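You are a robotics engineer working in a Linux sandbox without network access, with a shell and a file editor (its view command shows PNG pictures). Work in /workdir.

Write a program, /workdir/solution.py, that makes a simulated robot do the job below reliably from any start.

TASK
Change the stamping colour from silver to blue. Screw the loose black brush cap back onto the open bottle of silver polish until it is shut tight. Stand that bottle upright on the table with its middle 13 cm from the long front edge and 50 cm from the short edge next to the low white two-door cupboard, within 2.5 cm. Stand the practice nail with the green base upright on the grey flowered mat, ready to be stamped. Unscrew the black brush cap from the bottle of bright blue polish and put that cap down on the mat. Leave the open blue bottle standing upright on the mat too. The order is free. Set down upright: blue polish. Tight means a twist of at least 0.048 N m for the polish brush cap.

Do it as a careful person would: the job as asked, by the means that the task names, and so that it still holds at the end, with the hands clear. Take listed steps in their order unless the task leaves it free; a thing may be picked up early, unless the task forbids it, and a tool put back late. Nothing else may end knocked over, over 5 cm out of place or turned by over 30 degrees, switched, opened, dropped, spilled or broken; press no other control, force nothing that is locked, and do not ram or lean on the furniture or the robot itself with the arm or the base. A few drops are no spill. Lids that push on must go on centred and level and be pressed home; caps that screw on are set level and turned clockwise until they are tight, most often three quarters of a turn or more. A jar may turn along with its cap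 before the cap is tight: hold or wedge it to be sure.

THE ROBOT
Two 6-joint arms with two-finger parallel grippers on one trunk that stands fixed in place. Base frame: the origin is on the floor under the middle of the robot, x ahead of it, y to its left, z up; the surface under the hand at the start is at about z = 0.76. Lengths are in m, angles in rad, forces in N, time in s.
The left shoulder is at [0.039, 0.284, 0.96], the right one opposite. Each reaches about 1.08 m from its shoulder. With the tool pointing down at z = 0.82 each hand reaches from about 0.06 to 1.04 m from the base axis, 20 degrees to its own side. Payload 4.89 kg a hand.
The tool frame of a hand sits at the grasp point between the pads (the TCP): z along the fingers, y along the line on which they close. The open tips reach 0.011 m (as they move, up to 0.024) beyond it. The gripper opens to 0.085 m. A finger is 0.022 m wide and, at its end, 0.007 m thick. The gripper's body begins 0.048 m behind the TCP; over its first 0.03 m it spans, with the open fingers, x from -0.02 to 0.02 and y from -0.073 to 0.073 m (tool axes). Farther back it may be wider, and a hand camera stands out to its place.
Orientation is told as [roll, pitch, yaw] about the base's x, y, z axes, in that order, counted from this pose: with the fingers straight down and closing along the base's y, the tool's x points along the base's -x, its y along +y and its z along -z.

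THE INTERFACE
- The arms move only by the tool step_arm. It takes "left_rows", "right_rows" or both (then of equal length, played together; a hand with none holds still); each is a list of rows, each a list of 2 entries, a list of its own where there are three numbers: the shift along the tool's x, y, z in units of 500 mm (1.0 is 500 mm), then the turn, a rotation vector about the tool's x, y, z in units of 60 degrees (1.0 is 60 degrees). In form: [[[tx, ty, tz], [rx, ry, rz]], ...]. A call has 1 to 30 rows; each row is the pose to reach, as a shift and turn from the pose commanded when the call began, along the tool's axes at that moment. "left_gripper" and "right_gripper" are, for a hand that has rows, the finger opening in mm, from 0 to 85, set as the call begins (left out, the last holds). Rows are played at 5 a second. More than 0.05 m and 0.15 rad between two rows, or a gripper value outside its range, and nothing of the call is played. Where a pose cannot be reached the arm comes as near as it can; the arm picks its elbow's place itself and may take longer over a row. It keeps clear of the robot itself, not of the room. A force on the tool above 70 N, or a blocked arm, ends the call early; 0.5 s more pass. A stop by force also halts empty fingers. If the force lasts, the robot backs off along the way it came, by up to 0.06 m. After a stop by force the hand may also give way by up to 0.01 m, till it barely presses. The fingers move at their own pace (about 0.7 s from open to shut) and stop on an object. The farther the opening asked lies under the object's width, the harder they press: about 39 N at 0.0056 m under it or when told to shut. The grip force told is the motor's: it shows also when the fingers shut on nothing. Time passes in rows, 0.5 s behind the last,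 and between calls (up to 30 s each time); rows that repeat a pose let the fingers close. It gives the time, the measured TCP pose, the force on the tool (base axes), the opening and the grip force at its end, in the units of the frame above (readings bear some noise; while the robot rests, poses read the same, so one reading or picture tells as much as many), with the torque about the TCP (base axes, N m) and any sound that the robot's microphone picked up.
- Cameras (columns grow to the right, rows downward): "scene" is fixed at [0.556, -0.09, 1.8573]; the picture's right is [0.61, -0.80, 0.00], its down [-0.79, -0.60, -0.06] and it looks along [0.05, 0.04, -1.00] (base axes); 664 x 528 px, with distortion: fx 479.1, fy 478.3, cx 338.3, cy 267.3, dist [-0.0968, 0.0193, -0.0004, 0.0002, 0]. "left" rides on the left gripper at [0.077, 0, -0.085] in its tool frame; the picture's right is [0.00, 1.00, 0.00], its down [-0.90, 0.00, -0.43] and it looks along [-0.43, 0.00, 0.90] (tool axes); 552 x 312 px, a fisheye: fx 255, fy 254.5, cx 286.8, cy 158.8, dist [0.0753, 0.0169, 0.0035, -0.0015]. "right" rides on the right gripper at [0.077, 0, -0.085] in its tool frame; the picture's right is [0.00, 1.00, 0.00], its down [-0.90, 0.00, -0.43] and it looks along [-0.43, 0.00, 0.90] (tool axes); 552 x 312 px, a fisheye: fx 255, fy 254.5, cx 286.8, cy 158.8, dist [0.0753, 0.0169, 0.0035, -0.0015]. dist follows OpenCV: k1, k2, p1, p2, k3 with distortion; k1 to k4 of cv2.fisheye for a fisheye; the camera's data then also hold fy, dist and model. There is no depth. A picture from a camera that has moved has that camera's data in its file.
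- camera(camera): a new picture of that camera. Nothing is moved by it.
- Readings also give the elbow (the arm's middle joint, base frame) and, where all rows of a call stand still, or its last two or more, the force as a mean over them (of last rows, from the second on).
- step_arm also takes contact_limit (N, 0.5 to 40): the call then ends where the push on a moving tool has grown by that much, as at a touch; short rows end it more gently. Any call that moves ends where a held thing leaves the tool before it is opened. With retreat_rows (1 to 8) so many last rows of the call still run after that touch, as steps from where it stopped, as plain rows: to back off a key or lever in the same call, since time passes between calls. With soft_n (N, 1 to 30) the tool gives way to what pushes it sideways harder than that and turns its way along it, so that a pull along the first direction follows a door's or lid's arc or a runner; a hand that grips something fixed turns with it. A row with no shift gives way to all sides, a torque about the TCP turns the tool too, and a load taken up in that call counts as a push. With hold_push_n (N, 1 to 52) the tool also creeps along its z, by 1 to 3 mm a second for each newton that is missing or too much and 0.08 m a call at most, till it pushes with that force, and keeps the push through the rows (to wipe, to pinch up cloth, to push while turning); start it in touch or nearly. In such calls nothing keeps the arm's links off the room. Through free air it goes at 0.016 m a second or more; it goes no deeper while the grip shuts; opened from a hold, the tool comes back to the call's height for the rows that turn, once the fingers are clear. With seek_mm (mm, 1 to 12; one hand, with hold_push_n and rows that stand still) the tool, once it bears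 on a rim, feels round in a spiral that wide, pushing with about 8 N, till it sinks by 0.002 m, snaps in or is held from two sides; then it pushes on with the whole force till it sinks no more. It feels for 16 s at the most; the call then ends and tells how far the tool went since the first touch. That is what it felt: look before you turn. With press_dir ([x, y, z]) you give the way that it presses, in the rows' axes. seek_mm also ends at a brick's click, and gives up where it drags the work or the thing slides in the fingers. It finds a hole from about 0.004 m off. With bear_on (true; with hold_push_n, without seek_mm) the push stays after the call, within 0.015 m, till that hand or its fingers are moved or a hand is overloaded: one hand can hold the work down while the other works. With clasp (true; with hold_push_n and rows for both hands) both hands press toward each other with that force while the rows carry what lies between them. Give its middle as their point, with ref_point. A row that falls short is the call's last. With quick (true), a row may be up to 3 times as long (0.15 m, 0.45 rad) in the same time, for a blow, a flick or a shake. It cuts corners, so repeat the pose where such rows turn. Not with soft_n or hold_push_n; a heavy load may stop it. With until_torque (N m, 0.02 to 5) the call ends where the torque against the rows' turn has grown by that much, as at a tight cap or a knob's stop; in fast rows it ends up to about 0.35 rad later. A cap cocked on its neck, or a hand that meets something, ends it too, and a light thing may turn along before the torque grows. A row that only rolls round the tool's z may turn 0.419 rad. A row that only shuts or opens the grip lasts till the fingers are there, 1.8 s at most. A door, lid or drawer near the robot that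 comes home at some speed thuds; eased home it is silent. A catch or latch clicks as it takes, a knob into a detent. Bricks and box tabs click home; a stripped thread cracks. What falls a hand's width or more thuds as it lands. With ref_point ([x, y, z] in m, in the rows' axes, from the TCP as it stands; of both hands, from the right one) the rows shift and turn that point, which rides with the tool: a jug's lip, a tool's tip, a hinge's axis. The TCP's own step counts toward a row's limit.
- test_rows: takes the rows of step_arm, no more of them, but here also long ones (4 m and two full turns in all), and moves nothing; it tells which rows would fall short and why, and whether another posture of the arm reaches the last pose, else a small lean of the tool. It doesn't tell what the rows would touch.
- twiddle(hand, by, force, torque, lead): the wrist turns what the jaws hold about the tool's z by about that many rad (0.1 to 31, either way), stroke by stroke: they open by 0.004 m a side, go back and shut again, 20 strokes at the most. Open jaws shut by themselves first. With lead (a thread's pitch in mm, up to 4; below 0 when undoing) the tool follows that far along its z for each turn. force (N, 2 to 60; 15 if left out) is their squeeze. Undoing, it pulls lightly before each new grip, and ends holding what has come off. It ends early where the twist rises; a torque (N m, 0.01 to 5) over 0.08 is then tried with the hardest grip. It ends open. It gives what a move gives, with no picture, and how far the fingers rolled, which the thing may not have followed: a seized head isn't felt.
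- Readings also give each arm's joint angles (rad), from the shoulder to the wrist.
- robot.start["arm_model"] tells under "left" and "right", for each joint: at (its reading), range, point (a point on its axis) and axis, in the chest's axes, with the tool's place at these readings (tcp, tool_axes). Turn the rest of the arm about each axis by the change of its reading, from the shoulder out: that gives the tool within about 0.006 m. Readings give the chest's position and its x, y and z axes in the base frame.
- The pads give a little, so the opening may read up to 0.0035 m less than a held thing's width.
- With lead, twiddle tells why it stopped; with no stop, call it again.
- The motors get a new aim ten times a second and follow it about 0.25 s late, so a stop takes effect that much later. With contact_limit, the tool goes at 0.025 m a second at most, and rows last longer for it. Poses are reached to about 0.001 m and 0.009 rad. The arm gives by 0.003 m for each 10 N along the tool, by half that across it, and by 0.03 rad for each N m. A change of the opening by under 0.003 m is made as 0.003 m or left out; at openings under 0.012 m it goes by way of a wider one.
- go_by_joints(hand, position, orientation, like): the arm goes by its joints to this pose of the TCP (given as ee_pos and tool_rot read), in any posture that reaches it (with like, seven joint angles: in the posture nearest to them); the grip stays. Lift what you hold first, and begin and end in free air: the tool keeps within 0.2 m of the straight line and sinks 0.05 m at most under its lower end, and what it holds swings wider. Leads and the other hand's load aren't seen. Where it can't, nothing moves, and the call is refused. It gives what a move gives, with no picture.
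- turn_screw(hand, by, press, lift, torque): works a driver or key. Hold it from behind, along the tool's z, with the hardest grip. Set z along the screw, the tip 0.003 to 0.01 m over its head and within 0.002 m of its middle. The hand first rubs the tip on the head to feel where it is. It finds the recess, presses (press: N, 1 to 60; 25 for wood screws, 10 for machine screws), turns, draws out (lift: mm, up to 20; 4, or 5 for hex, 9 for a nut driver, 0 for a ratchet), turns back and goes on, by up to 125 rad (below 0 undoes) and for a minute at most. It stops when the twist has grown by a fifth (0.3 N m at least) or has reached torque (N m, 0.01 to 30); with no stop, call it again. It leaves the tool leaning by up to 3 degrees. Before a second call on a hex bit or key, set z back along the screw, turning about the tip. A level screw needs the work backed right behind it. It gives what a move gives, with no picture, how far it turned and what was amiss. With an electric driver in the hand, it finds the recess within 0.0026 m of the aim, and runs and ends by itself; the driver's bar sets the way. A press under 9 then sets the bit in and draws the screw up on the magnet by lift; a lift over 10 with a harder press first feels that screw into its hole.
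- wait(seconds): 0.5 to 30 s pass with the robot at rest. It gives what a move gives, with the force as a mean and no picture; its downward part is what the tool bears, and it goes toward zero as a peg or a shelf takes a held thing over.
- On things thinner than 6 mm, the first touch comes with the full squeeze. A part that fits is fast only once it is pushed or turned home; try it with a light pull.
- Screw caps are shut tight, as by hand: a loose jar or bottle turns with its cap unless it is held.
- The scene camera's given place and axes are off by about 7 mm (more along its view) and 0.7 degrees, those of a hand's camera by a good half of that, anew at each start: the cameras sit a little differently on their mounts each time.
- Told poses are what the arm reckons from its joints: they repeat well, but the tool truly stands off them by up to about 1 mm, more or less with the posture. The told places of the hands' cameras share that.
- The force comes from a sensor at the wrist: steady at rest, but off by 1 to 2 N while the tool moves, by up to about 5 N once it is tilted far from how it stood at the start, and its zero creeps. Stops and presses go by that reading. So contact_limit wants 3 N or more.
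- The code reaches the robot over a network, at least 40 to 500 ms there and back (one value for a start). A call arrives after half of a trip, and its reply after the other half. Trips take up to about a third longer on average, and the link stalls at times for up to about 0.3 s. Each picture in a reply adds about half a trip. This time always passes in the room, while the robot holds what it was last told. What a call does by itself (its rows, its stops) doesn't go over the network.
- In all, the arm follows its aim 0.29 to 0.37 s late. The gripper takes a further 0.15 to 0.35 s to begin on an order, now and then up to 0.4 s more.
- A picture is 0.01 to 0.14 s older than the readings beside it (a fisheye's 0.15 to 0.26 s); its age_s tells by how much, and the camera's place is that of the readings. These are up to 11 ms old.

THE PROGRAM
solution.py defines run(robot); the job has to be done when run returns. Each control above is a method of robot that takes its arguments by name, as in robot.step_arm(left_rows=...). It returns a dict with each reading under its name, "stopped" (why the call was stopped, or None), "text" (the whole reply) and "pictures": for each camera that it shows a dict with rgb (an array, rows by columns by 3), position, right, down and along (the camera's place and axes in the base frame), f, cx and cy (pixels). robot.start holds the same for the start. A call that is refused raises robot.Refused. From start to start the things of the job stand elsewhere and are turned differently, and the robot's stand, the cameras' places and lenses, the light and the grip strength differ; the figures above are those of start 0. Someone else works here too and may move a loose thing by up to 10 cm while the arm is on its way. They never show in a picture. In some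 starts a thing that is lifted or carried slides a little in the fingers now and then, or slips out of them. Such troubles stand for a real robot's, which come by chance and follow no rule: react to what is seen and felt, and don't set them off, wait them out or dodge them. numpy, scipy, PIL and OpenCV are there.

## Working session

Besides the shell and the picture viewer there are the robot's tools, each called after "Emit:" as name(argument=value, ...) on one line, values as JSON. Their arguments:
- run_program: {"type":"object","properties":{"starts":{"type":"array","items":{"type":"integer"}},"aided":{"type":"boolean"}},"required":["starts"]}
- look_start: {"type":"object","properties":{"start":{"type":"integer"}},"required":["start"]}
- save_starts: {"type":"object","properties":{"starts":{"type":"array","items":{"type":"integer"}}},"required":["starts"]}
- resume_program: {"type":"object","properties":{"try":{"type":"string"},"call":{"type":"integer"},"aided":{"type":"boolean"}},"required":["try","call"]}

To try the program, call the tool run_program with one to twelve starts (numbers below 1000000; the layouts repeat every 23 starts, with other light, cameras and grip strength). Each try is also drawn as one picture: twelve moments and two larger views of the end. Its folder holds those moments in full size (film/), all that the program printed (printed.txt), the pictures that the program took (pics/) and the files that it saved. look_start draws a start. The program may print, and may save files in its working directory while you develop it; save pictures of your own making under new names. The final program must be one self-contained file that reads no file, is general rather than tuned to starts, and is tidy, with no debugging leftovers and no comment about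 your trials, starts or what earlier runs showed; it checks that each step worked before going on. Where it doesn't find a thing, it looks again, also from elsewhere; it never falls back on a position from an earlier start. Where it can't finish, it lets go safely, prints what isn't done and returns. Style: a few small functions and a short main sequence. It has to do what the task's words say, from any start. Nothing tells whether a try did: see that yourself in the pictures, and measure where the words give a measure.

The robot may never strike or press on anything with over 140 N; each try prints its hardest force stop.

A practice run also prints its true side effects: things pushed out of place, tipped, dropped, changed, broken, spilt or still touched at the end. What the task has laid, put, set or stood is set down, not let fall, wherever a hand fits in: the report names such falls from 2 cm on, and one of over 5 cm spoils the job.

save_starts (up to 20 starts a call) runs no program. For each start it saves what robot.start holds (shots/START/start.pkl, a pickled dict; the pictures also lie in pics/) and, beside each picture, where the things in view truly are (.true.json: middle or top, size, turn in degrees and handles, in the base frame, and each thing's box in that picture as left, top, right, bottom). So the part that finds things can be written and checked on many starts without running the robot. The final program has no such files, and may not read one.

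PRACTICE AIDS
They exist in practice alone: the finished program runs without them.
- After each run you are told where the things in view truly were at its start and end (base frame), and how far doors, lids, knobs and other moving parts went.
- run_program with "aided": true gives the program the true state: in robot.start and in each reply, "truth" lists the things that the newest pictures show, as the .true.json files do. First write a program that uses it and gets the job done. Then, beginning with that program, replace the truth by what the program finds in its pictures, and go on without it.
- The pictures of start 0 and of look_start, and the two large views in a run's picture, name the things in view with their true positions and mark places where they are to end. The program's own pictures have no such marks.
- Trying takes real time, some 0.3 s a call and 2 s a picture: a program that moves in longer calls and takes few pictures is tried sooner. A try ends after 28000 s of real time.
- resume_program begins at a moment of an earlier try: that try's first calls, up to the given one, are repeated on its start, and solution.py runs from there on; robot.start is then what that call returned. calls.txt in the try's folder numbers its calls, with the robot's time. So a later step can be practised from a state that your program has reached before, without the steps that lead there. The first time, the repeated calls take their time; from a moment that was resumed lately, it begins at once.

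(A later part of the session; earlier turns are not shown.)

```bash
        self.area = np.array([self.corner[0], middle[1] - 0.42]), middle[:2] + [0.16, 0.45]
        self.grid = plane(*self.area, TABLE, 0.002)
        clutter = find_clutter(self.views, self.grid, self.mat)
        strip = self.area[0], [self.mat[:, 0].min() + 0.02, self.area[1][1]]
        for thing in self.things:
            area = {self.silver: strip, self.cap: (self.mat.min(0), self.mat.max(0))}.get(thing, self.area)
            score, thing.pose = thing.search(self.views, *area)[0]
            if score > SEEN and not thing.lying:
                clutter[apart(self.grid, thing.pose) < 0.05] = 0
        self.free = 0.002 * cv2.distanceTransform(1 - clutter, cv2.DIST_L2, 5)

    def guesses(self, thing):
        """Where to look closely: the last known place, then what ever wider looks suggest."""
        last = thing.place
        yield last
        arm = self.nearest_arm(last)
        views = [arm.look_at(last, roll, 0.24) for roll in (-80, 0, 80)]
        yield from (pose[:3] for _, pose in thing.search(views, last - 0.15, last + 0.15)[:2])
        views = []
        for arm in self.arms[::-1]:
            if arm is not self.holder:
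                for x in np.linspace(self.area[0][0] + 0.1, self.area[1][0] - 0.2, 3):
                    point = np.array([x, self.mat[:, 1].mean() + 0.15 * arm.side, TABLE])
                    views += [self.use(arm).look_at(point, roll, 0.24) for roll in (-30, 30)]
        yield from (pose[:3] for _, pose in thing.search(views, *self.area)[:3])

    def locate(self, thing):
        for guess in self.guesses(thing):
            arm = self.nearest_arm(guess)
            views = [arm.look_at(guess, roll) for roll in ((-70, 70, 0) if thing.lying else (-55, 55))]
            score, pose = thing.search(views, guess - 0.03, guess + 0.03)[0]
            if score > SEEN:
                if thing.lying:
                    pose[3:] = max(pose[3:], -pose[3:], key=lambda axis: brush_score(views, pose[:3], axis))
                thing.pose = pose
                return thing.place
        raise Setback(f'the {thing.name} is not found')

    def confirm(self, arm, thing):
        """Checks from right above that the thing is where it is thought to be."""
        score, pose = thing.settle([arm.look()], thing.pose)
        if score < 0.8 * SEEN or apart(pose, thing.pose) > 0.005:
            raise Setback(f'the {thing.name} is not where it was expected')
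        return pose

    # ------------------------------------------------------------------------ planning

    def room(self, points, but):
        """The distance from the points to the nearest thing other than the given one."""
        cells = np.int32((points[..., :2] - self.grid[0, 0, :2]) / 0.002)
        cells = np.clip(cells, 0, np.array(self.free.shape) - 1)
        distances = [self.free[cells[..., 0], cells[..., 1]]]
        for thing in self.things:
            if thing is not but and thing.pose is not None:
                middle = thing.place + 0.012 * thing.pose[3:]
                distances.append(apart(points, middle) - (0.03 if thing.lying else 0.016))
        return np.min(distances, axis=0)

    def roomiest(self, spots, near, thing, needs):
        """The spot closest to `near` among those with room, given as (offset, radius) pairs."""
        lack = sum(np.maximum(radius - self.room(spots + offset, thing), 0) for offset, radius in needs)
        return spots[np.argmin(lack + 0.04 * apart(spots, near))]

    def mat_spot(self, arm, thing, near, needs, reach):
        spots = plane(self.mat.min(0), self.mat.max(0), MAT, 0.005).reshape(-1, 3)
        spots = spots[(depth_inside(self.mat, spots) > 0.045) & (apart(spots, arm.base) < reach)]
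        return self.roomiest(spots, near, thing, needs)

    def work_spot(self, bottle, holder):
        """A place near the front edge where both hands can get at a bottle."""
        nearest = max(self.corner[0] + 0.08, 0.52)
        spots = plane((nearest, -0.1), (max(nearest + 0.02, 0.62), 0.1), TABLE, 0.005).reshape(-1, 3)
        needs = [(length * heading(70 * holder.side), 0.075) for length in (0, 0.07, 0.14, 0.21)]
        needs.append((0.06 * heading(-28 * holder.side), 0.06))
        return self.roomiest(spots, np.array([max(nearest + 0.01, 0.56), -0.02 * holder.side]), bottle, needs)

    def finger_axes(self, arm, thing, place, tilt):
        """Tool axes that keep the open fingers away from the thing's neighbours."""
        ahead = azimuth(place - arm.base)

        def merit(turn):
            fingers = place + np.outer([-0.045, -0.025, 0.025, 0.045], heading(ahead + turn + 90))
            return min(self.room(fingers, thing).min(), 0.035) - 0.00005 * abs(turn)

        widest = 30 if tilt else 90
        return tool(ahead + max(range(-widest, widest + 1, 15), key=merit), tilt)

    # ------------------------------------------------------------------------ carrying

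    def take(self, arm, thing, position, axes):
        arm.travel(position + 0.07 * UP, axes, thing.grip.wide)
        self.confirm(arm, thing)
        if arm.feel(position, axes, limit=4, step=0.003):
            if arm.position[2] > position[2] + 0.003:
                raise Setback('the fingers met something on their way down')
            arm.go(arm.position + 0.001 * UP, axes)
        arm.shut(thing.grip)

    def carry(self, arm, thing, start, goal, axes):
        """Lifts a held thing, over whatever is in the way, and sets it down by touch."""
        way = np.linspace(start, goal, 40)
        lift = (0.035 if self.room(way, thing).min() > 0.035 else 0.085) * UP
        offset = axes @ arm.axes.T @ (arm.position - start)
        arm.go(arm.position + lift, step=0.015)
        thing.pose[:2] = arm.position[:2]
        try:
            arm.go(goal + offset + lift, axes, step=0.025)
        finally:
            thing.pose[:2] = (arm.position - offset)[:2]
        self.set_down(arm, thing, goal + offset, axes)

    def set_down(self, arm, thing, position, axes):
        arm.go(position + 0.025 * UP, axes, step=0.02)
        arm.feel(position - 0.004 * UP, axes, step=0.0015)
        arm.open(thing.grip.wide)
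        arm.go(position + 0.075 * UP, axes)

    def stand(self, thing, choose_goal, yaw=None):
        """Stands an upright thing at the goal, which is chosen once the thing has been found."""
        start = self.locate(thing)
        goal = choose_goal()
        arm = self.nearest_arm(start, goal)
        tilt = arm.lean_for(start) if thing is self.nail else 0
        axes = self.finger_axes(arm, thing, start, tilt)
        height, depth = (0.028, 0.009) if thing is self.nail else (0.032, 0)
        self.take(arm, thing, start + height * UP - depth * axes[:, 2], axes)
        axes = self.finger_axes(arm, thing, goal, tilt) if yaw is None else tool(yaw)
        self.carry(arm, thing, start.copy(), goal, axes)
        try:
            thing.pose = self.confirm(arm, thing)
        except Setback:
            if apart(self.locate(thing), goal) > 0.012:
                raise

    # ------------------------------------------------------------------------ bottles and caps

    def bring(self, bottle, holder):
        """Brings a bottle to where both hands can get at it."""
        self.stand(bottle, lambda: self.work_spot(bottle, holder), yaw=-20 * holder.side)

    def hold(self, bottle, holder):
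        """Grips the bottle from the side, low down, and leaves it standing."""
        axes = tool(70 * holder.side, 68)
        position = bottle.place + 0.019 * UP - 0.012 * axes[:, 2]
        holder.travel(position + 0.06 * heading(70 * holder.side) + 0.01 * UP, axes, 60)
        self.holder = holder
        self.confirm(holder, bottle)
        if holder.feel(position, axes, limit=5, step=0.005):
            raise Setback('the holding hand met something')
        holder.shut(bottle.grip)
        bottle.pose[:3] += axes[:, 1] * (axes[:, 1] @ (holder.position - bottle.place))

    def let_go(self):
        """Takes both hands away from the bottle."""
        holder, self.holder = self.holder, None
        if holder:
            self.other(holder).park()
            holder.open(50)
            holder.go(holder.position + 0.06 * heading(70 * holder.side) + 0.015 * UP)
            holder.park()

    def cap_pose_for_picking(self, yaw):
        axes = tool(yaw, CAP_SLANT - 90)
        return at_height(self.cap.place, CAP_LYING) - axes @ CAP_IN_HAND, axes

    def pick_cap(self, arm):
        """Picks up the lying cap with its brush pointing away from the wrist, turning it if need be."""
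        for _ in range(3):
            self.locate(self.cap)
            brush = azimuth(self.cap.pose[3:])
            self.use(arm).travel(arm.position, arm.axes)
            if abs(brush) < 110 and arm.reaches(*self.cap_pose_for_picking(brush)):
                self.take(arm, self.cap, *self.cap_pose_for_picking(brush))
                arm.go(arm.position + 0.035 * UP, step=0.015)
                return
            self.turn_cap(brush)
        raise Setback('the cap lies out of reach')

    def turn_cap(self, brush):
        """Lays the cap down nearer, with its brush pointing away from the robot."""
        backward = abs(brush) > 90
        yaw = brush - np.sign(brush) * 180 * backward
        position, axes = self.cap_pose_for_picking(yaw)
        arm = self.use(min(self.arms, key=lambda arm: apart(position - 0.25 * axes[:, 2], arm.base)))
        self.take(arm, self.cap, position, axes)
        self.lay_cap(arm, -130 * arm.side if backward else 0, on_mat=False, backward=backward)

    def lay_cap(self, arm, yaw, on_mat, backward=False):
        """Lays the held cap down flat on a free place."""
        axes = tool(yaw, CAP_SLANT - 90)
        brush = heading(yaw + 180 * backward)
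        needs = [(0 * UP, 0.05), (0.03 * brush, 0.025), (-0.12 * heading(yaw), 0.05)]
        near = np.array([self.mat[:, 0].min(), self.mat[:, 1].mean() - 0.03])
        if on_mat:
            spot = self.mat_spot(arm, self.cap, near, needs, reach=1.0)
        else:
            spots = plane((self.corner[0] + 0.1, -0.3), (min(near[0] - 0.05, 0.7), 0.3), TABLE, 0.01)
            spot = self.roomiest(spots.reshape(-1, 3), near, self.cap, needs + [(-0.12 * brush, 0.05)])
        position = at_height(spot, CAP_LYING) - axes @ CAP_IN_HAND
        arm.travel(position + 0.03 * UP, axes)
        self.cap.pose = np.r_[at_height(spot, CAP_LYING), brush]
        self.set_down(arm, self.cap, position, axes)

    def side_grip(self, arm):
        return tool(28 * arm.side, CAP_SLANT)

    def aim_brush(self, arm, bottle):
        """Holds the cap upright with its brush over the mouth; gives the cap's middle."""
        above = (MOUTH + 0.012 + BRUSH_TIP) * UP
        in_hand = np.r_[CAP_IN_HAND, self.side_grip(arm).T @ -UP]
        arm.travel(bottle.place + above - self.side_grip(arm) @ CAP_IN_HAND, self.side_grip(arm), height=CLEAR)
        for _ in range(4):
            axes, view = arm.axes, self.holder.look(rows=None)
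            ahead, across = np.cross(UP, axes[:, 1]), axes[:, 1]
            guess = np.r_[arm.position + axes @ in_hand[:3], axes @ in_hand[3:]]
            swung = np.array([np.r_[guess[:3] + shift * ahead, guess[3:] + swing * ahead]
                              for shift in np.arange(-0.008, 0.009, 0.002) for swing in np.arange(-0.4, 0.41, 0.05)])
            guess = swung[match([view], BRUSH, swung, 0.001).argmax()]
            score, cap = refine([view], BRUSH, guess, [0.003 * ahead, 0.006 * UP], [0.1 * ahead])
            if score < SEEN:
                raise Setback('the brush is not seen under the cap')
            in_hand = np.r_[axes.T @ (cap[:3] - arm.position), axes.T @ cap[3:]]
            mouth = self.find_mouth(bottle, view, arm)
            miss = mouth - (cap[:3] + BRUSH_TIP * cap[3:])
            if abs(miss @ ahead) < 0.0006 and abs(miss @ across) < 0.0008 and abs(cap[3:] @ ahead) < 0.04:
                return cap[:3]
            axes = rot(np.cross(cap[3:], -UP)) @ axes
            arm.go(at_height(mouth, TABLE) + above - axes @ in_hand[:3], axes)
        return arm.position + arm.axes @ in_hand[:3]

    def find_mouth(self, bottle, side_view, arm):
        """The held bottle's mouth: each of the two cameras tells where it lies across its sight."""
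        mouth = bottle.place.copy()
        for view in (arm.look(rows=None), side_view):
            across = unit(view.axes[:, 0] * [1, 1, 0])
            score, pose = refine([view], OPENING, np.r_[mouth, UP], [0.0015 * across, 0.002 * UP])
            if score > 0.2:
                mouth[:2] = pose[:2]
        return mouth + MOUTH * UP

    def insert_cap(self, arm, bottle):
        """Lowers the brush into the bottle and seats the cap on the neck."""
        for nudge in (0, 0, 0.001, -0.001, 0.002, -0.002):
            middle = self.aim_brush(arm, bottle)
            start, axes = arm.position + nudge * arm.axes[:, 1], arm.axes
            seated = start + (TABLE + CAP_SEATED - middle[2]) * UP
            if nudge:
                arm.go(start, axes)
            arm.feel(seated, axes, step=0.0015)
            if arm.position[2] < seated[2] + 0.012:
                for _ in range(3):
                    arm.play([[[0, 0, 0], [0, 0, 0]]] * 3, hold_push_n=8, seek_mm=3, press_dir=list(axes.T @ -UP))
                    if arm.position[2] < seated[2] + 0.003:
                        return
                    arm.go(seated + 0.009 * UP, axes)
                    arm.feel(seated, axes, step=0.001)
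            arm.go(start, axes, step=0.01)
        raise Setback('the cap does not go onto the neck')

    def back_off(self, arm):
        arm.open(36)
        arm.go(arm.position - 0.05 * arm.axes[:, 2] + 0.01 * UP)

    def look_at_neck(self, arm, bottle):
        return cap_on_neck([self.holder.look(rows=None), arm.look(rows=None)], bottle.place)

    def pull_cap(self, arm, bottle, cap):
        """Grips a cap that sits loose on the bottle from the side and lifts it off."""
        upright = self.side_grip(arm)
        across = upright[:, 1]
        lean = np.clip(across @ np.cross(-UP, cap[3:]), -0.25, 0.25)
        axes = rot(lean * across) @ upright
        middle = cap[:3] - across * (across @ (cap[:3] - bottle.place))
        position = middle - axes @ CAP_IN_HAND
        arm.go(position - 0.05 * axes[:, 2] + 0.01 * UP, axes, 44)
        arm.feel(position, axes, limit=5, step=0.004)
        arm.shut(CAP_GRIP)
        lifted = bottle.place + (MOUTH + 0.012 + BRUSH_TIP) * UP - upright @ CAP_IN_HAND
        if arm.feel(lifted, upright, limit=8, step=0.003):
            self.back_off(arm)
            raise Setback('the cap does not come off')

    def stroke(self, arm, bottle, way, **options):
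        """Grips the cap from above and gives it a quarter turn, anticlockwise for way = 1."""
        position = bottle.place + 0.076 * UP
        axes = tool(70 * self.holder.side - 45 * way)
        if apart(arm.position, position) > 0.01:
            arm.travel(position + 0.03 * UP, axes, 26, height=TABLE + 0.14)
            if arm.feel(position, axes, limit=4, step=0.004):
                raise Setback('the fingers met the cap from above')
        else:
            arm.go(position, axes)
        arm.shut(CAP_GRIP._replace(shut=12.5))
        rows = [[[0, 0, -way * 0.0007 * part / 0.5], [0, 0, -way * 1.5 * part]] for part in np.arange(1, 13) / 12]
        return arm.play(rows, **options)

    # ------------------------------------------------------------------------ the steps

    def cap_silver(self):
        arm, bottle = self.right, self.silver
        if self.cap.pose is not None:
            if apart(self.locate(bottle), self.work_spot(bottle, self.left)) > 0.012:
                self.bring(bottle, self.left)
            self.pick_cap(arm)
        try:
            self.hold(bottle, self.left)
            for _ in range(3):
                self.insert_cap(arm, bottle)
                self.back_off(arm)
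                cap = self.look_at_neck(arm, bottle)
                if cap is None:
                    raise Setback('the cap has fallen off the bottle')
                if -cap[5] > 0.99 and cap[2] < TABLE + CAP_SEATED + 0.003:
                    self.cap.pose, bottle.shape = None, SILVER_SHUT
                    return
                self.pull_cap(arm, bottle, cap)
            raise Setback('the cap does not sit level')
        except Setback:
            self.cap.pose[:2] = (arm.position + arm.axes @ CAP_IN_HAND)[:2]
            if arm.held:
                self.lay_cap(arm, 0, on_mat=False)
            raise

    def tighten_silver(self):
        arm, bottle = self.right, self.silver
        if not self.holder:
            self.locate(bottle)
            self.hold(bottle, self.use(self.left))
        for _ in range(16):
            tight = self.stroke(arm, bottle, -1, until_torque=TIGHT)
            twist = abs(arm.read('wrist_torque')[2])
            arm.open(24)
            if tight:
                break
        else:
            raise Setback('the cap does not get tight')
        arm.rise(TABLE + 0.14)
        cap = self.look_at_neck(arm, bottle)
        if cap is None or cap[2] > TABLE + CAP_SHUT + 0.002:
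            raise Setback('the cap is not screwed down')
        self.let_go()

    def place_silver(self):
        self.stand(self.silver, lambda: self.corner + FROM_FRONT * self.inward - FROM_SIDE * self.along)

    def uncap_blue(self):
        arm, bottle = self.left, self.blue
        if bottle.shape is BLUE_SHUT:
            if apart(self.locate(bottle), self.work_spot(bottle, self.right)) > 0.012:
                self.bring(bottle, self.right)
            self.hold(bottle, self.use(self.right))
            for _ in range(16):
                self.stroke(arm, bottle, 1)
                position = arm.position
                fast = arm.feel(position + 0.004 * UP, limit=3.5, step=0.001)
                arm.go(position)
                arm.open(24)
                if not fast:
                    break
            else:
                raise Setback('the cap does not come loose')
            axes = self.side_grip(arm)
            arm.travel(bottle.place + (CAP_SEATED + 0.01) * UP - axes @ CAP_IN_HAND - 0.05 * axes[:, 2], axes, 44,
                       height=TABLE + 0.14)
            cap = self.look_at_neck(arm, bottle)
            if cap is None:
                raise Setback('the cap is not seen on the bottle')
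            self.pull_cap(arm, bottle, cap)
            bottle.shape = BLUE_BODY
        else:
            self.pick_cap(arm)
        self.lay_cap(arm, -20, on_mat=True)
        self.locate(self.cap)
        if depth_inside(self.mat, self.cap.place) < 0.02:
            raise Setback('the cap has rolled off the mat')
        self.let_go()

    def place_blue(self):
        near = self.mat.min(0)
        self.stand(self.blue, lambda: self.mat_spot(self.right, self.blue, near, [(0 * UP, 0.05)], reach=0.88))

    def place_nail(self):
        self.stand(self.nail, lambda: self.mat_spot(self.left, self.nail, self.nail.place, [(0 * UP, 0.05)], reach=0.9))

    def make_safe(self):
        """Sets down whatever is held and takes the hands away."""
        for arm in self.arms:
            if arm is not self.holder:
                if arm.held:
                    arm.feel(at_height(arm.position, TABLE + 0.025), step=0.003)
                    arm.open(arm.held.wide)
                arm.rise()
        self.let_go()

    def attempt(self, step, tries=5):
        for _ in range(tries):
            try:
                step()
                return True
            except Setback as setback:
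                print(f'{step.__name__}: {setback}')
                self.make_safe()
        return False


def run(robot):
    warnings.simplefilter('ignore', RuntimeWarning)
    job = Job(robot)
    if job.attempt(job.survey, 2):
        job.attempt(job.cap_silver) and job.attempt(job.tighten_silver)
        job.attempt(job.place_silver)
        job.attempt(job.uncap_blue)
        job.attempt(job.place_blue)
        job.attempt(job.place_nail)
    for arm in job.arms:
        arm.park()
E
cat > dev/debug.py <<'E'


# ======== development hooks
import pickle as _pk, time as _tm, functools as _ft
_LOG=open('log.txt','w'); _VIEWS=[]; _N=[0]; _R=[None]
def _f(x):
    if isinstance(x,np.ndarray): return np.array2string(x if x.size<13 else x.ravel()[:3],precision=4,suppress_small=True,max_line_width=300).replace('\n','')
    if isinstance(x,(float,np.floating)): return '%.3f'%x
    if isinstance(x,(Thing,Arm)): return x.name
    if isinstance(x,View): return 'v%d'%x.n
    if isinstance(x,Job) or callable(x): return ''
    if isinstance(x,list) and x and isinstance(x[0],tuple) and len(x[0])==4: return next((k for k,v in globals().items() if v is x),'shape')
    if isinstance(x,(list,tuple)): return '('+' '.join(_f(y) for y in x[:3])+')'
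    return str(x)
def _log(*a): _LOG.write('[%d] '%_N[0]+' '.join(_f(x) for x in a)+'\n'); _LOG.flush()
def _wrap(owner,name,nargs=9,enter=False):
    f=getattr(owner,name) if owner else globals()[name]
    @_ft.wraps(f)
    def g(*a,**k):
        if enter: _log('>>',name,*a[:nargs]); return f(*a,**k)
        r=f(*a,**k); _log(name,*a[:nargs],'->',r); return r
    setattr(owner,name,g) if owner else globals().__setitem__(name,g)
_look=Arm.look
def _look2(self,rows=FINGER_ROW):
    v=_look(self,rows); v.n=len(_VIEWS); _VIEWS.append((self.name,v.lens,rows,self.position,self.axes,_N[0])); return v
Arm.look=_look2
_play=Arm.play
def _play2(self,rows,opening=None,**o):
    try: return _play(self,rows,opening,**o)
    finally:
        s=self.readings['stopped']
        if s or o or (opening is not None and len(rows)==1):
            _log('  play',self.name,opening,o and list(o),self.position,'yaw %.0f'%yaw_of(self.axes),'F',self.read('wrist_force'),'Tz',self.read('wrist_torque')[2],'w %.1f/%.0f'%(1000*self.read('width'),self.read('grasp_force')),'TOUCH' if s and 'changed by as much' in s else s or '')
Arm.play=_play2
for _n in ('find_mat','find_corner','cap_on_neck','brush_score'): _wrap(None,_n,0)
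_wrap(Thing,'search',2)
for _n in ('confirm','find_mouth','aim_brush','roomiest','locate'): _wrap(Job,_n,0 if _n=='roomiest' else 3)
for _n in ('cap_silver','tighten_silver','place_silver','uncap_blue','place_blue','place_nail','make_safe','hold','pick_cap','turn_cap','lay_cap','pull_cap','take','carry','insert_cap'): _wrap(Job,_n,3,True)
_refine=refine
def refine(views,shape,pose,shifts,swings=()):
    r=_refine(views,shape,pose,shifts,swings)
    import sys
    if sys._getframe(2).f_code.co_name!='search': _log('    refine',views,shape,'->',r)
    return r
class _Robot:
    def __init__(s,r): s._r=r; s.start=r.start; s.Refused=r.Refused
    def __getattr__(s,n):
        def g(**k):
            _N[0]+=1; o=getattr(s._r,n)(**k)
            if n=='camera' and 'truth' in o:
                T=[(t['name'].split()[-2 if 'stand' in t['name'] else 0],t['centre'],t.get('tilt')) for t in o['truth'] if any(w in t['name'] for w in ('silver','blue','green','brush cap'))]
                for t in T:
                    if t not in _R: _R.append(t); _log('      TRUE',str(t))
            return o
        return g
_run=run; _init=Job.__init__
def _init2(self,robot): _init(self,robot); _R[0]=self
Job.__init__=_init2
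def run(robot):
    try: _run(_Robot(robot))
    finally:
        j=_R[0]; _log('mounts',j.left.mount,j.right.mount)
        _pk.dump((_VIEWS,{k:getattr(j,k,None) for k in ('mat','corner','free','area')},j.left.mount,j.right.mount),open('views.pkl','wb'))
E
cat dev/main.py dev/debug.py > solution.py; python3 -c "import solution"; rm -f log.txt; wc -l dev/main.py
```

```text
944 dev/main.py
```

Emit:
run_program(starts=[1,4], aided=true)

```text
start 1: the program ran to its end; ended at 72 s after 49 calls; force stops 0; side effects: none; picture: runs/016_start1/film.png
truly, at the start (base frame, m): silver stamping polish middle [0.725, -0.004, 0.783], turned -108.0 degrees; table front strip top [0.655, -0.1, 0.76], turned -90.0 degrees; practice nail on the green stand middle [0.977, 0.16, 0.777], turned 42.0 degrees; flowered work mat middle [0.948, -0.1, 0.761], turned -90.0 degrees; blue stamping polish middle [0.7, -0.25, 0.783], turned -90.0 degrees; polish brush cap middle [0.7, -0.25, 0.798], turned -90.0 degrees; polish brush cap middle [0.865, -0.415, 0.798], turned -101.0 degrees; sticky roll middle [0.74, 0.349, 0.783], turned to -0.0 degrees (shut 0.0, open 360.0); polish brush cap middle [0.925, -0.36, 0.798], turned -87.0 degrees; white stamping polish middle [0.865, -0.415, 0.783], turned -101.0 degrees; polish brush cap middle [0.87, -0.48, 0.798], turned -59.0 degrees; practice nail on the white stand middle [0.84, 0.07, 0.778], turned -95.0 degrees; practice nail on the pink stand middle [0.85, 0.155, 0.777], turned -86.0 degrees; practice nail on the grey stand middle [0.833, 0.015, 0.778], turned -78.0 degrees; polish brush cap middle [0.935, -0.42, 0.798], turned -73.0 degrees; black stamping polish middle [0.925, -0.36, 0.783], turned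 -87.0 degrees
truly, at the end (base frame, m): silver stamping polish middle [0.725, -0.004, 0.783], turned -108.0 degrees; table front strip top [0.655, -0.1, 0.76], turned -90.0 degrees; practice nail on the green stand middle [0.977, 0.16, 0.777], turned 42.0 degrees; flowered work mat middle [0.948, -0.1, 0.761], turned -90.0 degrees; blue stamping polish middle [0.7, -0.25, 0.783], turned -90.0 degrees; polish brush cap middle [0.7, -0.25, 0.798], turned -90.0 degrees; lint roller middle [0.74, 0.4, 0.783], turned -90.0 degrees; sticky roll middle [0.74, 0.349, 0.783], turned to -0.0 degrees (shut 0.0, open 360.0); polish brush cap middle [0.865, -0.415, 0.798], turned -101.0 degrees; polish brush cap middle [0.87, -0.48, 0.798], turned -59.0 degrees; white stamping polish middle [0.865, -0.415, 0.783], turned -101.0 degrees
truly, parts that move: sticky roll turns from 0 (shut) to 360 (open) degrees: -0 at the start, -0 to -0 on the way, -0 at the end; jelly stamper head slides from 0 (shut) to 4 (open) mm: -0 at the start, -0 to -0 on the way, -0 at the end
survey: the mat is not seen
survey: the mat is not seen

start 4: the program crashed; ended at 661 s after 340 calls; force stops 0; side effects: blue polish is still touched; picture: runs/016_start4/film.png
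truly, at the start (base frame, m): silver stamping polish middle [0.461, 0.043, 0.783], turned 171.0 degrees; table front strip top [0.555, -0.1, 0.76], turned -90.0 degrees; practice nail on the green stand middle [0.87, 0.148, 0.777], turned 130.0 degrees; flowered work mat middle [0.848, -0.1, 0.761], turned -90.0 degrees; blue stamping polish middle [0.6, -0.25, 0.783], turned -90.0 degrees; polish brush cap middle [0.6, -0.25, 0.798], turned -90.0 degrees; polish brush cap middle [0.765, -0.415, 0.798], turned -101.0 degrees; polish brush cap middle [0.825, -0.36, 0.798], turned -87.0 degrees; polish brush cap middle [0.77, -0.48, 0.798], turned -59.0 degrees; white stamping polish middle [0.765, -0.415, 0.783], turned -101.0 degrees; sticky roll middle [0.64, 0.349, 0.783], turned to -0.0 degrees (shut 0.0, open 360.0); polish brush cap middle [0.835, -0.42, 0.798], turned -73.0 degrees; practice nail on the pink stand middle [0.75, 0.155, 0.777], turned -86.0 degrees; practice nail on the white stand middle [0.74, 0.07, 0.778], turned -95.0 degrees; black stamping polish middle [0.825, -0.36, 0.783], turned -87.0 degrees; practice nail on the yellow stand middle [0.755, 0.215, 0.777], turned -68.0 degrees
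truly, at the end (base frame, m): silver stamping polish middle [0.56, 0.149, 0.783], turned 72.0 degrees; practice nail on the green stand middle [0.87, 0.148, 0.777], turned 130.0 degrees; flowered work mat middle [0.848, -0.1, 0.761], turned -90.0 degrees; blue stamping polish middle [0.558, 0.021, 0.785], turned -164.0 degrees; polish brush cap middle [0.773, -0.177, 0.769], turned -26.0 degrees; penguin stamping plate middle [0.839, -0.088, 0.762], turned 126.0 degrees; scraper card middle [0.849, -0.189, 0.762], turned -93.0 degrees; polish brush cap middle [0.56, 0.149, 0.798], turned -10.0 degrees; practice nail on the grey stand middle [0.733, 0.015, 0.778], turned -78.0 degrees; paper towel middle [0.902, -0.204, 0.762], its own corners [[0.84, -0.16, 0.762], [0.881, -0.278, 0.762], [0.965, -0.249, 0.762], [0.924, -0.131, 0.762]], 100% lying open; practice nail on the white stand middle [0.74, 0.07, 0.778], turned -95.0 degrees; practice nail on the black stand middle [0.8, 0.075, 0.778], turned -104.0 degrees; polish brush cap middle [0.825, -0.36, 0.798], turned -87.0 degrees; jelly stamper head middle [0.87, 0.065, 0.813], slid to -0.0 (shut 0.0, open 0.004); practice nail on the pink stand middle [0.75, 0.155, 0.777], turned -86.0 degrees; jelly stamper middle [0.87, 0.065, 0.784], turned -90.0 degrees
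truly, parts that move: sticky roll turns from 0 (shut) to 360 (open) degrees: -0 at the start, -0 to -0 on the way, -0 at the end; jelly stamper head slides from 0 (shut) to 4 (open) mm: -0 at the start, -0 to -0 on the way, -0 at the end; dispenser lid turns from 0 (shut) to 125 (open) degrees: 0 at the start, 0 to 0 on the way, 0 at the end; long timer key slides from 0 (shut) to 2 (open) mm: -0 at the start, -0 to -0 on the way, -0 at the end; stop key slides from 0 (shut) to 2 (open) mm: -0 at the start, -0 to -0 on the way, -0 at the end
cap_silver: the silver bottle is not found
uncap_blue: the left hand did not get through
Traceback (most recent call last):
  File "solution.py", line 926, in attempt
    step()
    ~~~~^^
  File "solution.py", line 964, in g
    if enter: _log('>>',name,*a[:nargs]); return f(*a,**k)
                                                 ~^^^^^^^^
  File "solution.py", line 900, in uncap_blue
    self.lay_cap(arm, -20, on_mat=True)
    ~~~~~~~~~~~~^^^^^^^^^^^^^^^^^^^^^^^
  File "solution.py", line 964, in g
    if enter: _log('>>',name,*a[:nargs]); return f(*a,**k)
                                                 ~^^^^^^^^
  File "solution.py", line 730, in lay_cap
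    self.set_down(arm, self.cap, position, axes)
    ~~~~~~~~~~~~~^^^^^^^^^^^^^^^^^^^^^^^^^^^^^^^
  File "solution.py", line 641, in set_down
    arm.go(position + 0.025 * UP, axes, step=0.02)
    ~~~~~~^^^^^^^^^^^^^^^^^^^^^^^^^^^^^^^^^^^^^^^^
  File "solution.py", line 431, in go
    raise Setback(f'the {self.name} hand did not get through')
<run_path>.Setback: the left hand did not get through

During handling of the above exception, another exception occurred:

Traceback (most recent call last):
  File "solution.py", line 1004, in run
    try: _run(_Robot(robot))
         ~~~~^^^^^^^^^^^^^^^
  File "solution.py", line 940, in run
    job.attempt(job.uncap_blue)
    ~~~~~~~~~~~^^^^^^^^^^^^^^^^
  File "solution.py", line 930, in attempt
    self.make_safe()
    ~~~~~~~~~~~~~~^^
  File "solution.py", line 964, in g
    if enter: _log('>>',name,*a[:nargs]); return f(*a,**k)
                                                 ~^^^^^^^^
  File "solution.py", line 920, in make_safe
    arm.rise()
    ~~~~~~~~^^
  File "solution.py", line 439, in rise
    self.go(at_height(self.position, height))
    ~~~~~~~^^^^^^^^^^^^^^^^^^^^^^^^^^^^^^^^^^
  File "solution.py", line 431, in go
    raise Setback(f'the {self.name} hand did not get through')
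<run_path>.Setback: the left hand did not get through
```

```bash
cd /workdir && grep -v "TRUE" runs/016_start4/log.txt | cut -c1-170 | sed 's/  */ /g' | awk 'NR<=95'
```

```text
[24] find_mat -> [[ 0.706 -0.31 ] [ 0.706 0.104] [ 0.988 0.104] [ 0.988 -0.31 ]]
[38] find_mat -> [[ 0.706 -0.307] [ 0.706 0.107] [ 0.988 0.107] [ 0.988 -0.307]]
[38] find_corner -> ([0.43 0.649 0.76 ] [ 1. -0. 0.] [0. 1. 0.])
[38] search silver bottle (v0 v1 v2) -> ((0.455 [0.6398 0.29 0.76 0. 0. 1. ]) (0.387 [0.4612 0.0451 0.76 0. 0. 1. ]) (0.206 [0.6064 0.3458 0.7
[38] search blue bottle (v0 v1 v2) -> ((0.589 [ 0.6011 -0.2499 0.76 0. 0. 1. ]) (0.285 [0.8251 0.2229 0.76 0. 0. 1. ]) (0.234 [ 0.825 -0.35
[38] search green nail (v0 v1 v2) -> ((0.496 [0.8701 0.148 0.76 0. 0. 1. ]) (0.232 [0.8162 0.2375 0.76 0. 0. 1. ]) (0.228 [0.7957 0.2928 0.76 
[38] search loose cap (v0 v1 v2) -> ((0.469 [ 0.8287 -0.1211 0.7695 0.9131 0.4078 0. ]) (0.373 [ 0.9722 -0.2095 0.7695 -0.0031 1. 0. ]) (0.317 [ 0.9711 -
[38] >> cap_silver 
[42] search silver bottle (v17 v18) -> ((0.259 [0.641 0.2919 0.76 0. 0. 1. ]) (0.217 [0.6603 0.3174 0.76 0. 0. 1. ]) (0.145 [0.6112 0.3216 0.76
[48] search silver bottle (v19 v20 v21) -> ((0.283 [0.6394 0.2958 0.76 0. 0. 1. ]) (0.250 [0.7497 0.1607 0.76 0. 0. 1. ]) (0.239 [0.7354 0.3201 
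[52] search silver bottle (v22 v23) -> ((0.244 [0.642 0.2932 0.76 0. 0. 1. ]) (0.215 [0.66 0.3196 0.76 0. 0. 1. ]) (0.154 [0.6212 0.2933 0.76
[56] search silver bottle (v24 v25) -> ((0.274 [0.7417 0.1505 0.76 0. 0. 1. ]) (0.177 [0.7478 0.1819 0.76 0. 0. 1. ]) (0.123 [0.7366 0.1342 0.76
[82] search silver bottle (v26 v27 v28) -> ((0.425 [0.6329 0.2875 0.76 0. 0. 1. ]) (0.417 [ 0.8966 -0.0371 0.76 0. 0. 1. ]) (0.346 [0.7819 0
[86] search silver bottle (v38 v39) -> ((0.254 [0.6402 0.2942 0.76 0. 0. 1. ]) (0.203 [0.657 0.304 0.76 0. 0. 1. ]) (0.195 [0.6225 0.2913 0.76 0. 
[91] search silver bottle (v40 v41) -> ((0.269 [ 0.8719 -0.0137 0.76 0. 0. 1. ]) (0.260 [ 0.9263 -0.0354 0.76 0. 0. 1. ]) (0.250 [ 0.903
[96] search silver bottle (v42 v43) -> ((0.150 [0.8059 0.2955 0.76 0. 0. 1. ]) (0.136 [0.8025 0.2708 0.76 0. 0. 1. ]) (0.112 [0.8096 0.3265 0.76
[96] >> make_safe 
[96] >> cap_silver 
[100] search silver bottle (v44 v45) -> ((0.221 [0.64 0.2919 0.76 0. 0. 1. ]) (0.205 [0.66 0.32 0.76 0. 0. 1. ]) (0.136 [0.6111 0.3161 0.76 0. 0
[106] search silver bottle (v46 v47 v48) -> ((0.272 [0.6379 0.2962 0.76 0. 0. 1. ]) (0.257 [0.7512 0.1594 0.76 0. 0. 1. ]) (0.228 [0.6639 0.3259
[110] search silver bottle (v49 v50) -> ((0.237 [0.6419 0.2923 0.76 0. 0. 1. ]) (0.229 [0.6597 0.3193 0.76 0. 0. 1. ]) (0.162 [0.6126 0.32 0.7
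[114] search silver bottle (v51 v52) -> ((0.240 [0.7418 0.1595 0.76 0. 0. 1. ]) (0.148 [0.7479 0.1822 0.76 0. 0. 1. ]) (0.123 [0.726 0.143 0.76 
[140] search silver bottle (v53 v54 v55) -> ((0.456 [0.6343 0.2882 0.76 0. 0. 1. ]) (0.431 [ 0.8963 -0.0371 0.76 0. 0. 1. ]) (0.352 [0.4621 
[144] search silver bottle (v65 v66) -> ((0.245 [0.6364 0.2948 0.76 0. 0. 1. ]) (0.190 [0.6578 0.3034 0.76 0. 0. 1. ]) (0.157 [0.6118 0.3209 0.7
[149] search silver bottle (v67 v68) -> ((0.300 [ 0.9248 -0.0344 0.76 0. 0. 1. ]) (0.252 [ 0.8718 -0.0137 0.76 0. 0. 1. ]) (0.227 [ 0.90
[154] search silver bottle (v69 v70) -> ((0.510 [0.4612 0.0431 0.76 0. 0. 1. ]) (0.157 [0.4761 0.0528 0.76 0. 0. 1. ]) (0.149 [0.4373 0.0498 0.7
[154] locate silver bottle -> [0.4612 0.0431 0.76 ]
[154] roomiest -> [ 0.56 -0.02 0.76]
[158] search silver bottle (v71 v72) -> ((0.488 [0.4609 0.0432 0.76 0. 0. 1. ]) (0.179 [0.4759 0.0526 0.76 0. 0. 1. ]) (0.157 [0.4371 0.0499 0.7
[158] locate silver bottle -> [0.4609 0.0432 0.76 ]
[158] roomiest -> [ 0.56 -0.02 0.76]
[159] >> take right silver bottle
[162] refine (v73) SILVER_OPEN -> (0.533 [0.4607 0.0453 0.76 0. 0. 1. ])
[162] confirm right silver bottle -> [0.4607 0.0453 0.76 0. 0. 1. ]
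[163] play right None (contact_limit) [0.4612 0.0427 0.7918] yaw 94 F [ 1. -0.3 0.4] Tz 0.020 w 52.4/0 
[164] play right 24.500 {} [0.4612 0.0427 0.7918] yaw 94 F [ 0.9 -0.3 0.7] Tz 0.010 w 28.0/19 
[164] >> carry right silver bottle
[168] play right None (contact_limit) [ 0.5593 -0.0193 0.7921] yaw -20 F [0.5 0.1 0.9] Tz 0.000 w 28.0/20 TOUCH
[169] play right 52 {} [ 0.5593 -0.0193 0.7921] yaw -20 F [0.7 0.3 0.8] Tz 0.010 w 51.9/0 
[171] refine (v74) SILVER_OPEN -> (0.592 [ 0.5605 -0.0197 0.76 0. 0. 1. ])
[171] confirm right silver bottle -> [ 0.5605 -0.0197 0.76 0. 0. 1. ]
[171] >> pick_cap right
[178] search loose cap (v75 v76 v77) -> ((0.475 [ 0.8291 -0.121 0.7695 0.921 0.3895 0. ]) (0.215 [ 0.8228 -0.1034 0.7695 -0.6613 0.7501 0. ]) (0.201 [ 0.84
[178] brush_score -> 0.032
[178] brush_score -> -0.008
[178] locate loose cap -> [ 0.8291 -0.121 0.7695]
[180] >> take right loose cap
[183] refine (v78) CAP -> (0.496 [ 0.8282 -0.1208 0.7695 0.8945 0.4471 0. ])
[183] confirm right loose cap -> [ 0.8282 -0.1208 0.7695 0.8945 0.4471 0. ]
[184] play right None (contact_limit) [ 0.8177 -0.1261 0.7871] yaw 23 F [ 0.6 -1.7 2. ] Tz 0.120 w 30.0/0 
[185] play right 11 {} [ 0.8175 -0.1261 0.7876] yaw 23 F [ 0.2 -1.5 3.3] Tz 0.100 w 16.0/26 
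[186] >> hold silver bottle left
[189] refine (v79) SILVER_OPEN -> (0.574 [ 0.5599 -0.0202 0.76 0. 0. 1. ])
[189] confirm left silver bottle -> [ 0.5599 -0.0202 0.76 0. 0. 1. ]
[190] play left None (contact_limit) [ 0.5637 -0.0092 0.7838] yaw 70 F [-2.5 1.9 1.5] Tz 0.510 w 60.3/0 
[191] play left 24.500 {} [ 0.5638 -0.0092 0.784 ] yaw 70 F [-2.6 1.9 1.6] Tz 0.530 w 28.0/19 
[191] >> insert_cap right silver bottle
[195] refine (v80) BRUSH -> (0.646 [ 0.5594 -0.0193 0.8602 0.0052 -0.0056 -1. ])
[196] refine (v81) OPENING -> (0.350 [ 0.5598 -0.0199 0.7574 0. 0. 1. ])
[196] refine (v80) OPENING -> (0.781 [ 0.5595 -0.0198 0.7599 0. 0. 1. ])
[196] find_mouth silver bottle v80 -> [ 0.5595 -0.0198 0.807 ]
[196] aim_brush right silver bottle -> [ 0.5594 -0.0193 0.8602]
[197] play right None (contact_limit) [ 0.5754 -0.0273 0.8295] yaw -28 F [ 0.7 0.2 -0.3] Tz 0.070 w 15.5/27 
[198] play right None (hold_push_n seek_mm press_dir) [ 0.5766 -0.0282 0.8278] yaw -26 F [-2.1 4.8 9. ] Tz -0.010 w 15.5/26 
[199] play right 36 {} [ 0.5763 -0.0281 0.8279] yaw -26 F [ 0.4 0.3 -0.1] Tz 0.030 w 36.0/0 
[203] refine (v82 v83) CAP -> (0.462 [ 0.56 -0.0201 0.8149 -0.0206 -0.0419 -0.9989])
[203] cap_on_neck -> [ 0.56 -0.0201 0.8149 -0.0206 -0.0419 -0.9989]
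[203] >> tighten_silver 
[207] play right None (contact_limit) [ 0.5602 -0.0198 0.836 ] yaw 115 F [ 0.1 -0.4 0.6] Tz 0.020 w 26.0/0 
[208] play right 12.500 {} [ 0.5602 -0.02 0.836 ] yaw 115 F [ 0.4 -0.8 0.7] Tz 0.010 w 16.0/19 
[209] play right None (until_torque) [ 0.5603 -0.0199 0.8352] yaw 25 F [ 0.4 -0.1 0.2] Tz 0.030 w 16.0/19 
[210] play right 24 {} [ 0.5603 -0.0199 0.8352] yaw 25 F [ 0.3 -0.4 0.1] Tz 0.020 w 23.9/0 
[212] play right 12.500 {} [ 0.5602 -0.0189 0.8362] yaw 115 F [ 0.1 -0.8 -0.3] Tz 0.010 w 16.0/20 
[213] play right None (until_torque) [ 0.5608 -0.0194 0.8357] yaw 25 F [ 2. -0.9 -0.1] Tz 0.020 w 16.0/20 
[214] play right 24 {} [ 0.5596 -0.0192 0.8355] yaw 25 F [ 0.8 -0.7 -0.1] Tz 0.000 w 23.9/0 
[216] play right 12.500 {} [ 0.5604 -0.0193 0.8359] yaw 115 F [ 0.6 -1.3 0.6] Tz 0.010 w 16.0/19 
[217] play right None (until_torque) [ 0.5605 -0.0195 0.8354] yaw 25 F [ 0.7 -0.8 0.1] Tz 0.010 w 16.0/19 
[218] play right 24 {} [ 0.5605 -0.0195 0.8354] yaw 25 F [ 0.6 -0.7 0.2] Tz 0.010 w 23.9/0 
[220] play right 12.500 {} [ 0.5598 -0.0195 0.8361] yaw 115 F [ 0.7 -0.8 0.5] Tz 0.010 w 16.0/18 
[221] play right None (until_torque) [ 0.56 -0.0195 0.8353] yaw 25 F [ 0.7 -1. 0.2] Tz 0.000 w 16.0/18 
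[222] play right 24 {} [ 0.5601 -0.0195 0.8353] yaw 25 F [ 0.9 -0.8 0.6] Tz 0.000 w 23.9/0 
[224] play right 12.500 {} [ 0.5601 -0.0196 0.8356] yaw 115 F [ 0.4 -0.3 0.3] Tz 0.000 w 16.0/18 
[225] play right None (until_torque) [ 0.5601 -0.0196 0.8349] yaw 25 F [ 1. -0.6 0.2] Tz 0.020 w 16.0/18 
[226] play right 24 {} [ 0.5601 -0.0196 0.8349] yaw 25 F [ 0.8 -0.8 0. ] Tz 0.000 w 23.9/0 
[228] play right 12.500 {} [ 0.5602 -0.0196 0.8361] yaw 115 F [ 0.5 -0.3 -0.1] Tz 0.020 w 16.0/18 
[229] play right None (until_torque) [ 0.5604 -0.0195 0.8355] yaw 26 F [ 0.8 -0.2 0.6] Tz -0.080 w 16.0/18 stopped in row 12 (right hand): the torque grew by the amou
[230] play right 24 {} [ 0.5604 -0.0195 0.8355] yaw 27 F [ 0.9 -0.4 0.4] Tz 0.010 w 23.9/0 
[233] refine (v84 v85) CAP -> (0.417 [ 0.5603 -0.019 0.8117 0.0213 0.0694 -0.9974])
[233] cap_on_neck -> [ 0.5603 -0.019 0.8117 0.0213 0.0694 -0.9974]
[235] play left 50 {} [ 0.5638 -0.0092 0.7839] yaw 70 F [-2.6 1.9 1.1] Tz 0.520 w 49.6/0 
[238] >> place_silver 
[242] search silver bottle (v86 v87) -> ((0.549 [ 0.5608 -0.0192 0.76 0. 0. 1. ]) (0.132 [ 0.5756 -0.03 0.76 0. 0. 1. ]) (0.081 [0.557
[242] locate silver bottle -> [ 0.5608 -0.0192 0.76 ]
[243] >> take left silver bottle
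[246] refine (v88) SILVER_SHUT -> (0.388 [ 0.561 -0.0199 0.76 0. 0. 1. ])
```

```bash
cd /workdir && cat > dev/lg.sh <<'E'
#!/bin/bash
# lg.sh run from-call to-call [grep]
grep -v "TRUE" /workdir/runs/$1/log.txt | awk -F'[][]' -v a=$2 -v b=$3 '$2>=a && $2<=b' | grep -E "${4:-.}" | sed 's/  */ /g; s/ 0\. 0\. 1\. //g; s/contact_limit/cl/; s/None //' | cut -c1-${W:-150}
E
chmod +x dev/lg.sh; W=260 dev/lg.sh 016_start4 246 400 | grep -v "search\|12.500\| 24 {}"
```

```text
[246] refine (v88) SILVER_SHUT -> (0.388 [ 0.561 -0.0199 0.76])
[246] confirm left silver bottle -> [ 0.561 -0.0199 0.76]
[247] play left (cl) [ 0.5608 -0.0193 0.7925] yaw -41 F [ 0.4 0.7 -0.2] Tz -0.030 w 52.8/0 
[248] play left 24.500 {} [ 0.5608 -0.0193 0.7928] yaw -41 F [ 0.7 0.8 -0.1] Tz -0.020 w 27.6/19 
[248] >> carry left silver bottle
[252] play left (cl) [0.5605 0.1486 0.7927] yaw -29 F [ 1.2 0.3 -0.1] Tz -0.020 w 27.6/18 TOUCH
[253] play left 52 {} [0.5605 0.1486 0.7927] yaw -29 F [ 1. 0.3 -0.2] Tz -0.010 w 51.9/0 
[255] refine (v89) SILVER_SHUT -> (0.353 [0.561 0.1483 0.76])
[255] confirm left silver bottle -> [0.561 0.1483 0.76]
[255] >> uncap_blue 
[261] locate blue bottle -> [ 0.6006 -0.25 0.76 ]
[261] roomiest -> [0.56 0.02 0.76]
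[265] locate blue bottle -> [ 0.6006 -0.2501 0.76 ]
[265] roomiest -> [0.56 0.02 0.76]
[265] >> take right blue bottle
[268] refine (v94) BLUE_SHUT -> (0.469 [ 0.6005 -0.2499 0.76])
[268] confirm right blue bottle -> [ 0.6005 -0.2499 0.76]
[269] play right (cl) [ 0.6003 -0.2509 0.7925] yaw 92 F [0.8 0. 0.3] Tz 0.000 w 51.9/0 
[270] play right 24.500 {} [ 0.6002 -0.2508 0.7924] yaw 92 F [0.7 0.2 0.5] Tz 0.010 w 26.5/19 
[270] >> carry right blue bottle
[274] play right (cl) [0.5595 0.0208 0.7923] yaw 20 F [ 0.7 -0.2 0.3] Tz 0.000 w 26.5/19 TOUCH
[275] play right 52 {} [0.5594 0.0208 0.7923] yaw 20 F [ 0.5 -0.6 -0.2] Tz 0.010 w 51.9/0 
[277] refine (v95) BLUE_SHUT -> (0.418 [0.5598 0.0213 0.76])
[277] confirm right blue bottle -> [0.5598 0.0213 0.76]
[277] >> hold blue bottle right
[281] refine (v96) BLUE_SHUT -> (0.502 [0.5598 0.0207 0.76])
[281] confirm right blue bottle -> [0.5598 0.0207 0.76]
[282] play right (cl) [0.5638 0.0098 0.7833] yaw -70 F [ 0.4 -2.4 -1.1] Tz -0.110 w 60.1/0 
[283] play right 24.500 {} [0.5639 0.0098 0.7835] yaw -70 F [ 0.6 -2.5 -1. ] Tz -0.120 w 26.5/19 
[286] play left (cl) [0.56 0.0216 0.8358] yaw -115 F [ 0.9 0.7 -0.3] Tz -0.020 w 26.0/0 
[289] play left (cl) [0.5599 0.021 0.8375] yaw -24 F [-0.3 0.2 -1.3] Tz -0.010 w 16.0/18 TOUCH
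[295] play left (cl) [0.56 0.0211 0.8374] yaw -25 F [ 0.2 0.4 -1.3] Tz -0.030 w 16.0/18 TOUCH
[301] play left (cl) [0.56 0.0214 0.8379] yaw -25 F [ 0.3 0.4 -1.4] Tz -0.020 w 16.0/18 TOUCH
[307] play left (cl) [0.56 0.0214 0.8378] yaw -25 F [ 1. 0.8 -0.7] Tz -0.030 w 16.0/18 TOUCH
[313] play left (cl) [0.5599 0.0214 0.8377] yaw -25 F [ 0.7 0.9 -0.8] Tz -0.040 w 16.0/20 TOUCH
[319] play left (cl) [0.5597 0.0212 0.8412] yaw -25 F [ 0.7 1. -0.7] Tz -0.010 w 15.5/19 
[326] refine (v97 v98) CAP -> (0.447 [ 0.5596 0.0225 0.818 0.0016 0.0514 -0.9987])
[326] cap_on_neck -> [ 0.5596 0.0225 0.818 0.0016 0.0514 -0.9987]
[326] >> pull_cap left blue bottle
[327] play left 44 {} [0.613 0.0492 0.8674] yaw 28 F [-2.1 0.3 0.5] Tz 0.160 w 44.0/0 
[328] play left (cl) [0.5756 0.0296 0.8301] yaw 28 F [-1.8 0.4 -0.1] Tz 0.180 w 44.0/0 
[329] play left 11 {} [0.5757 0.0297 0.8301] yaw 28 F [-1.9 0.2 -0.1] Tz 0.150 w 16.4/26 
[330] play left (cl) [0.5758 0.0296 0.8748] yaw 28 F [-1.9 0. 0.2] Tz 0.120 w 16.4/25 
[330] >> lay_cap left -20
[330] roomiest -> [ 0.756 -0.142 0.761]
[336] >> make_safe 
[337] play left (cl) [ 0.746 -0.138 0.819] yaw -20 F [12.7 7.7 26.6] Tz -1.180 w 16.4/24 
[338] play left 30 {} [ 0.746 -0.1383 0.8186] yaw -20 F [12.6 7.1 26.8] Tz -1.190 w 30.4/0 
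[340] mounts [ 0.0004 0.0002 0.0019 -0.0007 0.0016 -0.0013] [ 0.0001 -0.0005 -0.004 -0.0058 0.0079 0.002 ]
```

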